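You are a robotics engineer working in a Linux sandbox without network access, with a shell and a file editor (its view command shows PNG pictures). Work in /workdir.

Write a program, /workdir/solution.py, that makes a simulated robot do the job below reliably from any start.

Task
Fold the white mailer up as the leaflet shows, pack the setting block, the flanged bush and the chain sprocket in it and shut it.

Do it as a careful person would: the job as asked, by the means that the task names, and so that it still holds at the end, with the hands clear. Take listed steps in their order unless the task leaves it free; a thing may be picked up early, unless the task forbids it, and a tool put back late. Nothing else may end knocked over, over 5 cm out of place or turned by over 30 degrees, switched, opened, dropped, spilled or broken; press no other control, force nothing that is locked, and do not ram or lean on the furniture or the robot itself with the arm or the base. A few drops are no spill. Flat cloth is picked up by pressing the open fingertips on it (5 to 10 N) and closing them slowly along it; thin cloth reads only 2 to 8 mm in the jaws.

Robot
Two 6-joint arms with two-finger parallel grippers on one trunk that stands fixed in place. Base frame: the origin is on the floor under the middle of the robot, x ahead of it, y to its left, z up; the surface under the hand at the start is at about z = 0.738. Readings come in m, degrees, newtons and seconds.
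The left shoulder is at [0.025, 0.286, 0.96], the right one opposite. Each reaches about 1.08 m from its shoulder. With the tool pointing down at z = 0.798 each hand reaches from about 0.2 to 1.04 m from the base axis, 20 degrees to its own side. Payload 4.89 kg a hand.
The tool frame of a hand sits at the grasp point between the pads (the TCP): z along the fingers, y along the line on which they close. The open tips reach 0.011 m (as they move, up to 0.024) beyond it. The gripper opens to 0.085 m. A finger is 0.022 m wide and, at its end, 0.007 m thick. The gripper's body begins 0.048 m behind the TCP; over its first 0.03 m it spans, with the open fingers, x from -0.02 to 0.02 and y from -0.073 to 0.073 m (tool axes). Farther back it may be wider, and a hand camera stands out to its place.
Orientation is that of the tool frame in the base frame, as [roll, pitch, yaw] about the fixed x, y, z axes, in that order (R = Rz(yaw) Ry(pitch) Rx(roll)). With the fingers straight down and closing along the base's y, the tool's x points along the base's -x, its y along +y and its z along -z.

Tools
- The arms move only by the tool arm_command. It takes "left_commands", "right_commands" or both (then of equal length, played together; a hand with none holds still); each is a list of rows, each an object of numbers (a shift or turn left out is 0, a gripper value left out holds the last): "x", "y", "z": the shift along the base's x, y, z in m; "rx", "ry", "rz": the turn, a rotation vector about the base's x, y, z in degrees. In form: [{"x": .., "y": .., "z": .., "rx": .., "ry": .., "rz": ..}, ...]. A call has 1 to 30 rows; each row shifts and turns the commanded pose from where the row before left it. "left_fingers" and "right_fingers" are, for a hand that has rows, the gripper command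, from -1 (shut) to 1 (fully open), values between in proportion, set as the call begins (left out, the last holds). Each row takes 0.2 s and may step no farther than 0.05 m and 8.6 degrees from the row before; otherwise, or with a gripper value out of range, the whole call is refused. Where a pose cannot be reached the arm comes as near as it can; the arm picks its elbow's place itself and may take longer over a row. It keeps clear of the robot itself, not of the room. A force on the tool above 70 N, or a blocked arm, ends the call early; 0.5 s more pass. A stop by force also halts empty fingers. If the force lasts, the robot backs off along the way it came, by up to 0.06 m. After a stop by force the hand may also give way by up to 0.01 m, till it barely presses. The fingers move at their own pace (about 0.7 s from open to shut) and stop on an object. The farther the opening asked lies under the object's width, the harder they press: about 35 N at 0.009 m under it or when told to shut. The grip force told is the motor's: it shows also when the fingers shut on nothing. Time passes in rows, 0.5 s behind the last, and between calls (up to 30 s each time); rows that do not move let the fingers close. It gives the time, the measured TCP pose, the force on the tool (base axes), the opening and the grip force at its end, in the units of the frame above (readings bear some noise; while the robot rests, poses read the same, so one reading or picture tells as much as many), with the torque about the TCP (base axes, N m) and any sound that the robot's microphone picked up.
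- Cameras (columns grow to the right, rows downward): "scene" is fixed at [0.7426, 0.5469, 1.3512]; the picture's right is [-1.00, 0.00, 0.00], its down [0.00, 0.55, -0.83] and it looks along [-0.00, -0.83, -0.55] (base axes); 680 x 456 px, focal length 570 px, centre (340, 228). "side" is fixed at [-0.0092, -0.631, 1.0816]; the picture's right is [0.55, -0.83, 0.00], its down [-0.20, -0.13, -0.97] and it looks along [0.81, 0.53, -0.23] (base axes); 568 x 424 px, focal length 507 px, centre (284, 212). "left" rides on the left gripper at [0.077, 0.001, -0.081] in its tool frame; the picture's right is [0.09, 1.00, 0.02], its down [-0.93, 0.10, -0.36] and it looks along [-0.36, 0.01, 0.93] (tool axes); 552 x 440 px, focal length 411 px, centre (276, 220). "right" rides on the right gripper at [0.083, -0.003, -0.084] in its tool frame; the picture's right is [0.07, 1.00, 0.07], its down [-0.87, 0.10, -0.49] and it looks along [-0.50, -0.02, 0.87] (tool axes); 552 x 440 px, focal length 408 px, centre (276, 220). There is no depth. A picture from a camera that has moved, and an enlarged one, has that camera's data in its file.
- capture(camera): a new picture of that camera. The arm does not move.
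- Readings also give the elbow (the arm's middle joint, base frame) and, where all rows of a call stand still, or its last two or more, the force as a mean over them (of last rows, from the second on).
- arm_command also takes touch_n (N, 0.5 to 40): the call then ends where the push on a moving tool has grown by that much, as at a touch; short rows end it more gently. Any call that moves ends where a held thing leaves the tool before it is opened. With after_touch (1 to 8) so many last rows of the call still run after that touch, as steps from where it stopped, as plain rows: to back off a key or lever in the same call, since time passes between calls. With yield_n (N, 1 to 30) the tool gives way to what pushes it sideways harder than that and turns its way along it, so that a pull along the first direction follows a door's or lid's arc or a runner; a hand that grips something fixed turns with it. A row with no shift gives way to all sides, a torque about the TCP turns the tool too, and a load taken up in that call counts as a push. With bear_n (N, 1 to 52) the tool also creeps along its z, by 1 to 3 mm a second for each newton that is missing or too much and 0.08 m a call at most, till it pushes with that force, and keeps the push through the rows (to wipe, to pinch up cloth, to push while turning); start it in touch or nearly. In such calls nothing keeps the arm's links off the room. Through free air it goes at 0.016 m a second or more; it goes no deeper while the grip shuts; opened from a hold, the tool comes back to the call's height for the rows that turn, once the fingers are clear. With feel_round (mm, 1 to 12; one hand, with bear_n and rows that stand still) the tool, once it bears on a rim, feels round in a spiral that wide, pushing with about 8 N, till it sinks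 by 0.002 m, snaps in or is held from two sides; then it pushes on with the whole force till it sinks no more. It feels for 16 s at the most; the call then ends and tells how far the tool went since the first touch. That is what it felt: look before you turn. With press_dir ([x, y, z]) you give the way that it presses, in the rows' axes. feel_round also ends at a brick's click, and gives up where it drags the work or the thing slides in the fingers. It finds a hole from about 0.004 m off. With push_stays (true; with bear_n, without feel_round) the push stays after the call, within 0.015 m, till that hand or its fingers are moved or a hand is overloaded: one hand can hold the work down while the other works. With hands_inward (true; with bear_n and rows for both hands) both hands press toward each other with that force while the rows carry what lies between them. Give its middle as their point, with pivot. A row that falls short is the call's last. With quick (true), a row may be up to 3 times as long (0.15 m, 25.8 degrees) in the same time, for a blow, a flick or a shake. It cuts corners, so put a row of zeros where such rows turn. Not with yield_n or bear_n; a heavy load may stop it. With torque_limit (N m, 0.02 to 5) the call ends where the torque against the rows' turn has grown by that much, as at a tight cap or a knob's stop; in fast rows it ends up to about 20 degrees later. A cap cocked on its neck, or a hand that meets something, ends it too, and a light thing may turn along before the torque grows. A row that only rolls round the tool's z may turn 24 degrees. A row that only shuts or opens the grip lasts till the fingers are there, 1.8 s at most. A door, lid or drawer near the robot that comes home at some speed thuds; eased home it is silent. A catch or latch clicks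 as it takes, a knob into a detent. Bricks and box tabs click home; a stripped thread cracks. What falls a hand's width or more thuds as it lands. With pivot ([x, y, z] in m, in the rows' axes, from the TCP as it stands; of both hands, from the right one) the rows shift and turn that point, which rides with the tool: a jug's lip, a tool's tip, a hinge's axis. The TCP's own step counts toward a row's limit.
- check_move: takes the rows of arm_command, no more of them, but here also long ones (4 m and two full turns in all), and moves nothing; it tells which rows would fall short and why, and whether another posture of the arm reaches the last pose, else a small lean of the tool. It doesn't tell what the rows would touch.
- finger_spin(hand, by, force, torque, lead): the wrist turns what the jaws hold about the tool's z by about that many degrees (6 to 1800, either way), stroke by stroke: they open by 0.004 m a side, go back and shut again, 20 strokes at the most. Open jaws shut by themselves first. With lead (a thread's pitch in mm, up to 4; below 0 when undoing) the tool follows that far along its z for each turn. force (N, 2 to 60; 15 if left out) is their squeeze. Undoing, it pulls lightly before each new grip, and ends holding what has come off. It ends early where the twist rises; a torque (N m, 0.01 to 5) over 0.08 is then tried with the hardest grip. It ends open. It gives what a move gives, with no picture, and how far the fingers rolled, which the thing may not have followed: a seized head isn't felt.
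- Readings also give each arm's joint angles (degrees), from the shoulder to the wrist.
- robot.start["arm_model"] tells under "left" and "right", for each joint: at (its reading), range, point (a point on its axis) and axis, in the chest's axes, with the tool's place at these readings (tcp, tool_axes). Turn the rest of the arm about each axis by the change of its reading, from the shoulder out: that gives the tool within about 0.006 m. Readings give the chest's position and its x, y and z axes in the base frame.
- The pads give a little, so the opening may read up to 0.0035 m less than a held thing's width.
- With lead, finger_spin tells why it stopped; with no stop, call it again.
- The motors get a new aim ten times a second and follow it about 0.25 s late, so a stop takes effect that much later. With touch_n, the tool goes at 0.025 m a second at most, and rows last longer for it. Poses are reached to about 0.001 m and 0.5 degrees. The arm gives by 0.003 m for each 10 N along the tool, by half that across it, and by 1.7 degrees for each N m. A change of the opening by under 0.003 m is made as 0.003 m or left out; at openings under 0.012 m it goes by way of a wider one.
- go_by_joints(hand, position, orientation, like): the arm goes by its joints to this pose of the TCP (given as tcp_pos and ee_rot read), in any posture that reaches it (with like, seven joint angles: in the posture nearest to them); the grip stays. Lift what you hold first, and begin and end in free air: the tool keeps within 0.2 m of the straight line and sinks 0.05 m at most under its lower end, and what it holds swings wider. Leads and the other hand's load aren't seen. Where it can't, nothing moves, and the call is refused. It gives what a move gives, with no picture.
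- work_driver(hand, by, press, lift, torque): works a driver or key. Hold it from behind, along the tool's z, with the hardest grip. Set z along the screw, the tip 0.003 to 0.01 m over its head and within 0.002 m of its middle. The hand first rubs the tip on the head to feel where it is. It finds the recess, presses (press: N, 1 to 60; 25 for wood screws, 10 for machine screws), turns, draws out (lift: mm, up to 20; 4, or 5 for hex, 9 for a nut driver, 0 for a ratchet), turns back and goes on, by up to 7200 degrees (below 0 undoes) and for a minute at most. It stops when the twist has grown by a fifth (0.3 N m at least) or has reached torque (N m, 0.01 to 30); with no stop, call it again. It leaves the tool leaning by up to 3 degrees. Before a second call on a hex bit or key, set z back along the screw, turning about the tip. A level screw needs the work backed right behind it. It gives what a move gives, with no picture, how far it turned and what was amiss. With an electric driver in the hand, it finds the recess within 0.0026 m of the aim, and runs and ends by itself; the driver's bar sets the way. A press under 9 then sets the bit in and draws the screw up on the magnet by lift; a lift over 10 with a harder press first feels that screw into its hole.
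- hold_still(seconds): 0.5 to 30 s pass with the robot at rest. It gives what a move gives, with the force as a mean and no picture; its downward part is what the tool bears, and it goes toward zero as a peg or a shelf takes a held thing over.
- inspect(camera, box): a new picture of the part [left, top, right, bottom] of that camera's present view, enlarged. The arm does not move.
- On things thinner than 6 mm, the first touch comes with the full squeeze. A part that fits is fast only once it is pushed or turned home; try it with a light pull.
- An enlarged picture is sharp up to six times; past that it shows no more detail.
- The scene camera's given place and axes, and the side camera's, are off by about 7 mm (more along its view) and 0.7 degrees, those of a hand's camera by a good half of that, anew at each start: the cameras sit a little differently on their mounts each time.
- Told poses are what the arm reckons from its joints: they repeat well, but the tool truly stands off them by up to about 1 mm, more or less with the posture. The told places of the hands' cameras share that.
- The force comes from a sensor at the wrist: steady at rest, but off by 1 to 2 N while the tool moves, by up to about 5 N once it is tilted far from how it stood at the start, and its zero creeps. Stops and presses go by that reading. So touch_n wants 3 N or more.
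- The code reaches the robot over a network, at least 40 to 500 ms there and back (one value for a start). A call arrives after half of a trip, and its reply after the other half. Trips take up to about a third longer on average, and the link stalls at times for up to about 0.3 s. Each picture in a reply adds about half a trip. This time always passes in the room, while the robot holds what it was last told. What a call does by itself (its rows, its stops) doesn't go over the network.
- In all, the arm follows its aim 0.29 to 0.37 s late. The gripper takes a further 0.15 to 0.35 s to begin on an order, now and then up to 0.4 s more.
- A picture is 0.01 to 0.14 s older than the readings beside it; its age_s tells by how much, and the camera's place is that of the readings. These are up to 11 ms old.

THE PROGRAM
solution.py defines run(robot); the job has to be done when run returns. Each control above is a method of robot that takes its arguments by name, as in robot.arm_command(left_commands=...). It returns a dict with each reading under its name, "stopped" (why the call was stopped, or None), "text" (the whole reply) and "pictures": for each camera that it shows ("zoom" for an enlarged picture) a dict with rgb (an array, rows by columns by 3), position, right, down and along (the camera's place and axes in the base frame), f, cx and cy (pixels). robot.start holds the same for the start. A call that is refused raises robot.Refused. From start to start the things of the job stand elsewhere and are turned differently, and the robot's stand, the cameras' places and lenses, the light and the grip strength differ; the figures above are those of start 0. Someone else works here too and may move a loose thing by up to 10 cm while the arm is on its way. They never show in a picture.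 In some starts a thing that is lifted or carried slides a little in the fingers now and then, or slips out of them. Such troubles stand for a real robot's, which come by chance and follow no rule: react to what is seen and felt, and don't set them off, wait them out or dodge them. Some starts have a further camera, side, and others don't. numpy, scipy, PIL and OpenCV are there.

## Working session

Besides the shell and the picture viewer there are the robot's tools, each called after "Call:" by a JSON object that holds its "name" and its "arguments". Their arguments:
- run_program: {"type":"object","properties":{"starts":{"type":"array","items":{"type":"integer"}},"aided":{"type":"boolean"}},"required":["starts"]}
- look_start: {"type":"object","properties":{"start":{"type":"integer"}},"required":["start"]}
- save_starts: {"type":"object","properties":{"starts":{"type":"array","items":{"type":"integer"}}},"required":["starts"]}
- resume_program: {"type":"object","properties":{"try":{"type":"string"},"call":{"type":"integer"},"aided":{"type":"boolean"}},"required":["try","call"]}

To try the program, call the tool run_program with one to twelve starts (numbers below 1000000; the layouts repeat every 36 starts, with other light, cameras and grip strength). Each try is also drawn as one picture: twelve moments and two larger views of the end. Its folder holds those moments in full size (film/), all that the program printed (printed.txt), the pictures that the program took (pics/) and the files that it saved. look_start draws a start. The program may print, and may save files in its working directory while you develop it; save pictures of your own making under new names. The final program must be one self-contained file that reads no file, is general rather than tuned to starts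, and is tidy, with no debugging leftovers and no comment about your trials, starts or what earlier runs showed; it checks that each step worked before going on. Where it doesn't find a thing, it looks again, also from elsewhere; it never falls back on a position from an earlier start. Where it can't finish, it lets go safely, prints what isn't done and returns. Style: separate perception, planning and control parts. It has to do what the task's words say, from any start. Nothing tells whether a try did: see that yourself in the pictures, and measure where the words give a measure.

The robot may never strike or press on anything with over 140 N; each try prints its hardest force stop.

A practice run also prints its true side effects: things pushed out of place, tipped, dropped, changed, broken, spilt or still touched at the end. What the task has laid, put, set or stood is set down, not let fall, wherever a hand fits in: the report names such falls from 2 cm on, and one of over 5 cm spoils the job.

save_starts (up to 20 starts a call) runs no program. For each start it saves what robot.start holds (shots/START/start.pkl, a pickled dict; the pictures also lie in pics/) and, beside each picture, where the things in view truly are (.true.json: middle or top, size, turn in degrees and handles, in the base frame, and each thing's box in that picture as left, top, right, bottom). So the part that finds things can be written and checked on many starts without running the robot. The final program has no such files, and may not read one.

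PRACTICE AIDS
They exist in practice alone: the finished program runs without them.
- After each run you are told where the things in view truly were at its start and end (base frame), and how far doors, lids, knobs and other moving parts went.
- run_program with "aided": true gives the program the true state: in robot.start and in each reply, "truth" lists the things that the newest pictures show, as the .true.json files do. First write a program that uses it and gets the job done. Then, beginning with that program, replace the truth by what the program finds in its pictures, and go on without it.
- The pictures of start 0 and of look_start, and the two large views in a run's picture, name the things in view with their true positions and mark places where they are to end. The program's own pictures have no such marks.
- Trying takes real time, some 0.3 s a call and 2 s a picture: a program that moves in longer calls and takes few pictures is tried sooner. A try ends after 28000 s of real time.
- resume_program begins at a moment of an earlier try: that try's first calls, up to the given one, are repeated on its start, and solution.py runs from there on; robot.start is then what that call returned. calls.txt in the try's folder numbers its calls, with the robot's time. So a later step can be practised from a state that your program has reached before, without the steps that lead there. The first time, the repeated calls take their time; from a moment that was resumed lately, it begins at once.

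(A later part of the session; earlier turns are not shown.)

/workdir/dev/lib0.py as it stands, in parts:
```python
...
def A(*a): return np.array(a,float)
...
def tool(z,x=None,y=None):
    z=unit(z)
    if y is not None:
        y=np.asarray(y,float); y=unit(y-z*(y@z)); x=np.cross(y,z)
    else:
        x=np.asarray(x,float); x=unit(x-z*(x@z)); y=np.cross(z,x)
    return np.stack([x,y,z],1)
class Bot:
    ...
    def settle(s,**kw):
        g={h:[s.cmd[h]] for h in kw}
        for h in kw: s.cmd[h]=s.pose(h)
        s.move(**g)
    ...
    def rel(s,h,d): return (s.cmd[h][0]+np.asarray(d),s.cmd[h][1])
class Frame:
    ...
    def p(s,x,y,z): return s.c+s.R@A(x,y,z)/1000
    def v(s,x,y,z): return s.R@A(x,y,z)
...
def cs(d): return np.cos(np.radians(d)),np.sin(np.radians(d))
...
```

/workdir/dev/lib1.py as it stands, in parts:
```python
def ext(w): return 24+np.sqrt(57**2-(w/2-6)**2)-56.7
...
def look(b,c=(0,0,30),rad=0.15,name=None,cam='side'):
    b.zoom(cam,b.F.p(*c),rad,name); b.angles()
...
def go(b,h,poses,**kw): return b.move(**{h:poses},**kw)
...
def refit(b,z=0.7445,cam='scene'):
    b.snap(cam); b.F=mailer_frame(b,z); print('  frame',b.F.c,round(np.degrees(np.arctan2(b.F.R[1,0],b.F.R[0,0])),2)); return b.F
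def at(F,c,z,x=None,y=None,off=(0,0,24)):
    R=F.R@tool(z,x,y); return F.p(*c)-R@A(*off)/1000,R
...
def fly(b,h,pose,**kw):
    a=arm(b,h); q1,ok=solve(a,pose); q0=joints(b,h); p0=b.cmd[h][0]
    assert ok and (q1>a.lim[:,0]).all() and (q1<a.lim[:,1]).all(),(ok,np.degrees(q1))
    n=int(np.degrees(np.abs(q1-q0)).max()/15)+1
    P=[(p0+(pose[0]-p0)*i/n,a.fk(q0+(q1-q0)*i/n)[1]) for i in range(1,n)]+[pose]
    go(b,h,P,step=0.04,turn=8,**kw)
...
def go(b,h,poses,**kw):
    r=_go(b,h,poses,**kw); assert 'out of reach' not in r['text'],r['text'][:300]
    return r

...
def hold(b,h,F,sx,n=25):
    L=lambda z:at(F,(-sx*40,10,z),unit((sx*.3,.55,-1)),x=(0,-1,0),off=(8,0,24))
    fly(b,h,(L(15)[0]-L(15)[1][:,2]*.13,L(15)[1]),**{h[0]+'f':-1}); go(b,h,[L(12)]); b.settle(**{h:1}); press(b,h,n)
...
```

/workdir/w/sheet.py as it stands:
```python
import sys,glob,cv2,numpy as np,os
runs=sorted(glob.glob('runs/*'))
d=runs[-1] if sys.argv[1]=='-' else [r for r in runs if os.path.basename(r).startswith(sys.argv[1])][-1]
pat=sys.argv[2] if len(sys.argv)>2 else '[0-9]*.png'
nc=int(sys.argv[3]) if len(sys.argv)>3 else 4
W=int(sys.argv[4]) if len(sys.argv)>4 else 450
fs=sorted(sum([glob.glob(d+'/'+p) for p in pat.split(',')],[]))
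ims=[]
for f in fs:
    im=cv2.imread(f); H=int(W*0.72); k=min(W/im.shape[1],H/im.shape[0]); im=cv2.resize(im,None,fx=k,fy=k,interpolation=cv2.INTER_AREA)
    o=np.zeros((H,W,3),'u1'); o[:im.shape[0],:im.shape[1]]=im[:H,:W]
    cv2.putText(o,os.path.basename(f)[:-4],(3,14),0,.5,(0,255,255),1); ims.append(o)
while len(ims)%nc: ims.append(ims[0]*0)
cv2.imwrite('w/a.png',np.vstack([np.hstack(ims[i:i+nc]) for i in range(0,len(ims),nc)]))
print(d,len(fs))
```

Call:
{"name": "resume_program", "arguments": {"try": "023_start28", "call": 76, "aided": true}}

```text
start 28: the program ran to its end; ended at 274 s after 41 calls; force stops 0; side effects: spares box is still touched; picture: runs/024_start28/film.png
truly, at the start (base frame, m): white mailer middle [0.739, -0.076, 0.746], turned -87.0 degrees; setting block middle [0.897, 0.148, 0.754], turned -17.0 degrees; white mailer inside top [0.743, -0.076, 0.747], turned -87.0 degrees; flanged bush middle [0.927, -0.371, 0.754], turned -156.0 degrees; chain sprocket middle [0.758, 0.278, 0.755], turned 176.0 degrees; white mailer right inner wall middle [0.747, -0.238, 0.746], turned to 0.0 degrees (shut 90.0, open 0.0); white mailer right front ear middle [0.67, -0.182, 0.746], turned to -0.0 degrees (shut 90.0, open 0.0); white mailer right wall top middle [0.746, -0.211, 0.746], turned to -0.0 degrees (shut 90.0, open 0.0); white mailer right outer wall middle [0.744, -0.184, 0.746], turned to -0.0 degrees (shut 90.0, open 0.0); white mailer left front ear middle [0.659, 0.022, 0.746], turned to -0.0 degrees (shut 90.0, open 0.0); white mailer left inner wall middle [0.73, 0.087, 0.746], turned to 0.0 degrees (shut 90.0, open 0.0); white mailer left wall top middle [0.731, 0.06, 0.746], turned to -0.0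 degrees (shut 90.0, open 0.0); white mailer right back ear middle [0.819, -0.174, 0.746], turned to 0.0 degrees (shut 90.0, open 0.0); white mailer left outer wall middle [0.733, 0.032, 0.746], turned to -0.0 degrees (shut 90.0, open 0.0); white mailer front wall middle [0.663, -0.08, 0.746], turned to 0.0 degrees (shut 90.0, open 0.0); white mailer left back ear middle [0.808, 0.03, 0.746], turned to 0.0 degrees (shut 90.0, open 0.0)
truly, at the end (base frame, m): white mailer middle [0.649, -0.035, 0.746], turned 173.0 degrees; setting block middle [0.897, 0.148, 0.754], turned -17.0 degrees; white mailer inside top [0.649, -0.039, 0.747], turned 173.0 degrees; flanged bush middle [0.927, -0.371, 0.754], turned -156.0 degrees; chain sprocket middle [0.758, 0.278, 0.755], turned 176.0 degrees; white mailer left outer wall middle [0.756, -0.049, 0.746], turned to 0.1 degrees (shut 90.0, open 0.0); white mailer back wall middle [0.641, -0.095, 0.769], turned to 67.7 degrees (shut 90.0, open 0.0); white mailer left back ear middle [0.743, -0.108, 0.767], turned to -1.2 degrees (shut 90.0, open 0.0); white mailer front wall middle [0.657, 0.026, 0.768], turned to 66.2 degrees (shut 90.0, open 0.0); white mailer left front ear middle [0.758, 0.013, 0.767], turned to -1.2 degrees (shut 90.0, open 0.0); white mailer left wall top middle [0.784, -0.052, 0.746], turned to 0.1 degrees (shut 90.0, open 0.0); white mailer right inner wall middle [0.488, -0.014, 0.744], turned to 0.0 degrees (shut 90.0, open 0.0); white mailer right wall top middle [0.514, -0.018, 0.745], turned to -0.0 degrees (shut 90.0, open 0.0); white mailer right lid wing middle [0.55, -0.108, 0.841], turned to 19.7 degrees (shut 90.0, open 0.0); white mailer left lid wing middle [0.726, -0.136, 0.838], turned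 to 0.1 degrees (shut 90.0, open 0.0); white mailer lid middle [0.638, -0.124, 0.837], turned to -1.1 degrees (shut 90.0, open 0.0)
truly, parts that move: white mailer right inner wall turns from 90 (shut) to 0 (open) degrees: 0 at the start, 0 to 0.1 on the way, 0 at the end; white mailer right front ear turns from 90 (shut) to 0 (open) degrees: -0 at the start, -3.1 to 172 on the way, 93.1 at the end; white mailer right wall top turns from 90 (shut) to 0 (open) degrees: -0 at the start, -0 to -0 on the way, -0 at the end; white mailer right outer wall turns from 90 (shut) to 0 (open) degrees: -0 at the start, -2.3 to -0 on the way, -1.5 at the end; white mailer left front ear turns from 90 (shut) to 0 (open) degrees: -0 at the start, -6.3 to -0 on the way, -1.2 at the end; white mailer left inner wall turns from 90 (shut) to 0 (open) degrees: 0 at the start, 0 to 0.2 on the way, 0.2 at the end; white mailer left wall top turns from 90 (shut) to 0 (open) degrees: -0 at the start, -0.1 to 0.1 on the way, 0.1 at the end; white mailer right back ear turns from 90 (shut) to 0 (open) degrees: 0 at the start, -5.3 to 170.4 on the way, 86.6 at the end
  frame [ 0.6462 -0.0314  0.7445] 169.73
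[17.6, 56.5, 0.0, 63.4, 106.7, 60.4, -82.1]
[44.9, 45.5, 0.0, 104.0, 175.3, 122.3, 47.7]
   r: e [-0.6 -0.4 -0.8] F [-1.8 -2.6  0.2] | bw=81 fw=91 lbe=-1 lfe=-1 rbe=-1 rfe=51 row=-2 (0.647, -0.031, 170.0, 0)
   r: e [-0.1 -0.4 -0.7] F [-0.4 -1.2  1.2] | bw=81 fw=90 lbe=-1 lfe=-1 rbe=-1 rfe=99 row=-2 (0.647, -0.031, 170.0, 0)
   r: e [-0.1  0.2 -1. ] F [-1.7 -0.3  0.9] | bw=81 fw=81 lbe=-1 lfe=-1 rbe=-1 rfe=140 row=-2 (0.647, -0.031, 170.0, 0)
   r: e [ 0.1 -0.1 -0.6] F [-0.5  1.2  1.3] | bw=81 fw=65 lbe=-1 lfe=-1 l=-1 rfe=172 row=-2 (0.647, -0.031, 170.0, 0)
   r: e [-0.   0.8 -0.9] F [-2.4 -0.6  0.6] | bw=81 fw=66 lbe=-1 lfe=-1 rbe=-1 rfe=89 row=-2 (0.647, -0.031, 170.0, 0)
   r: e [ 0.3  0.5 -0.2] F [-0.1  3.   1.9] | bw=81 fw=52 lbe=-1 lfe=-1 l=-1 rfe=172 row=-2 (0.647, -0.031, 170.0, 0)
   r: e [-0.6  0.8 -1.3] F [-2.6 -1.   0.6] | bw=81 fw=66 lbe=-1 lfe=-1 rbe=-1 rfe=93 row=-2 (0.647, -0.031, 170.0, 0)
[34.4, 38.9, 0.0, 126.2, 196.0, 117.3, 37.1]
   r: e [-0.3 -0.4 -0.6] F [-1.6  0.7  1.4] | bw=91 fw=66 lbe=-1 lfe=-1 rbe=50 rfe=93 rlw=-1 row=-2 (0.647, -0.031, 170.0, 0)
   r: e [ 0.3 -0.2 -0.1] F [-0.8 -0.3  1.1] | bw=89 fw=66 lbe=-1 lfe=-1 rbe=96 rfe=93 rlw=-1 row=-2 (0.647, -0.031, 170.0, 0)
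   r: e [ 2.1 -0.1 -1.4] F [ 6.4 -0.5 -0.8] | bw=84 fw=66 lbe=-1 lfe=-1 rbe=127 rfe=93 rlw=12 row=-2 (0.649, -0.035, 172.0, 0)
   r: e [-0.3  0.2 -0.9] F [-1.7 -2.4  1.4] | bw=68 fw=66 lbe=-1 lfe=-1 rbe=155 rfe=93 rlw=20 row=-2 (0.649, -0.035, 173.0, 0)
   r: e [-0.4 -0.2 -0.1] F [-3.  -0.5  1.2] | bw=68 fw=66 lbe=-1 lfe=-1 rbe=79 rfe=93 row=-2 (0.649, -0.035, 173.0, 0)
   r: e [-0.1 -0.1 -0.6] F [-0.4 -2.   0.8] | bw=68 fw=66 lbe=-1 lfe=-1 rbe=170 rfe=93 rlw=20 row=-2 (0.649, -0.035, 173.0, 0)
   r: e [-0.1 -0.2 -1. ] F [-2.1 -0.7  0.8] | bw=68 fw=66 lbe=-1 lfe=-1 rbe=87 rfe=93 row=-2 (0.649, -0.035, 173.0, 0)
   r: e [ 0.1 -0.4 -0.9] F [-2.  -0.9  1.2] | bw=68 fw=66 lbe=-1 lfe=-1 l=-1 rlw=20 (0.649, -0.035, 173.0, 0)
```

```bash
cd /workdir; python3 w/sheet.py - '[0-9]*.png' 5 380
```

```text
runs/024_start28 15
```

View /workdir/w/a.png

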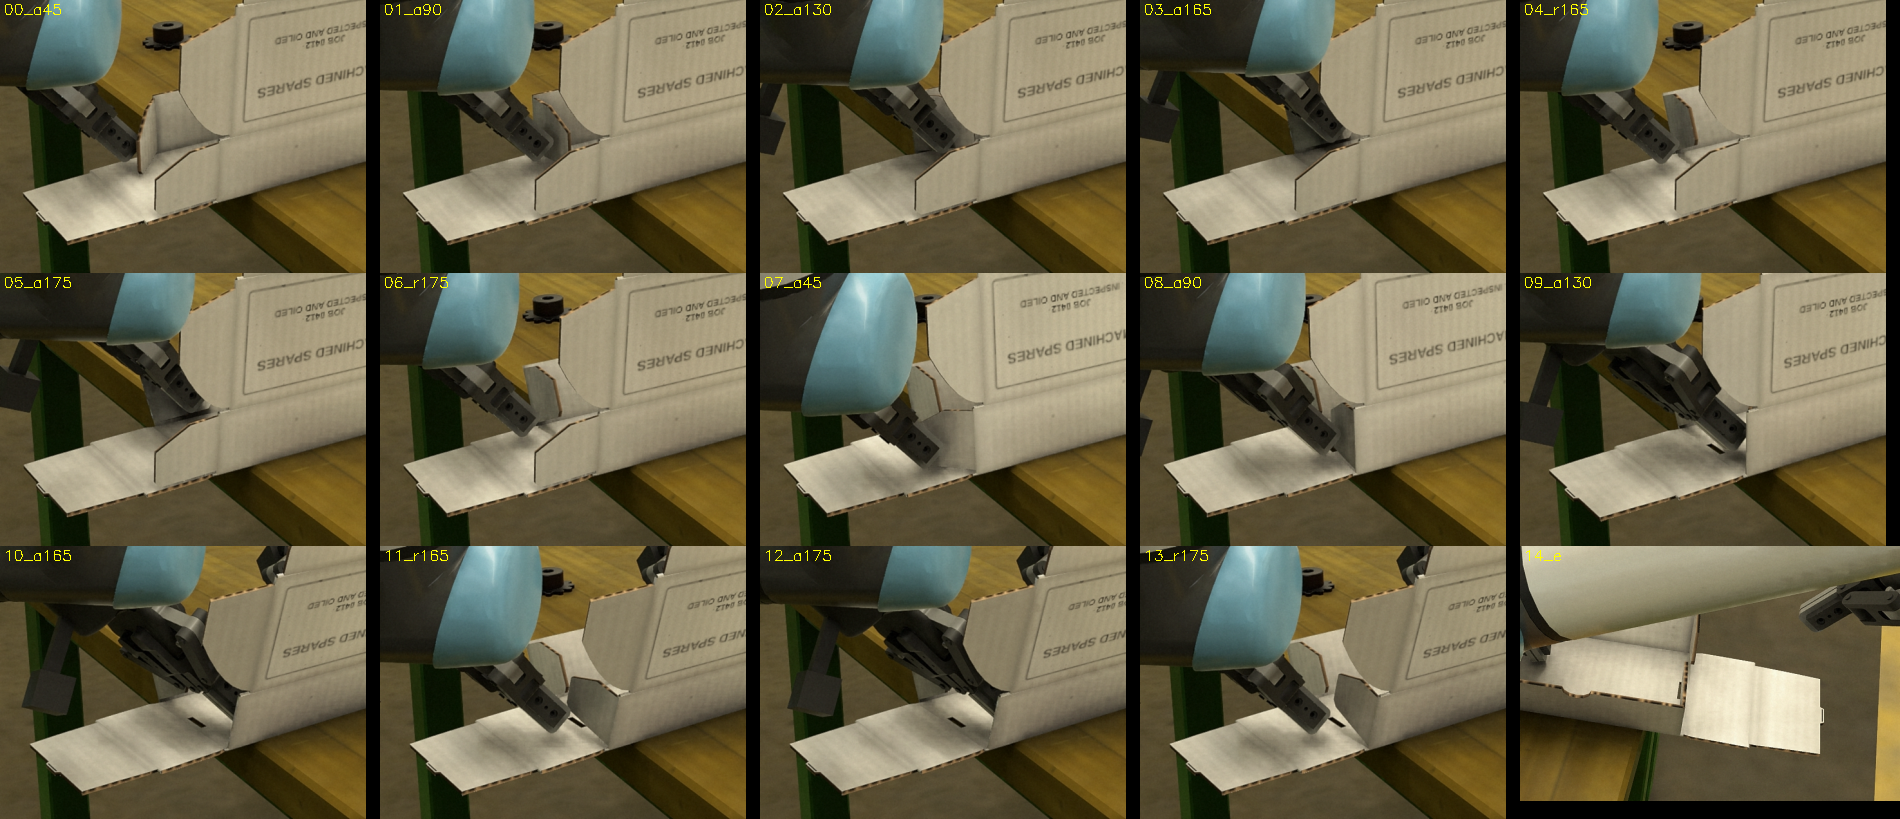

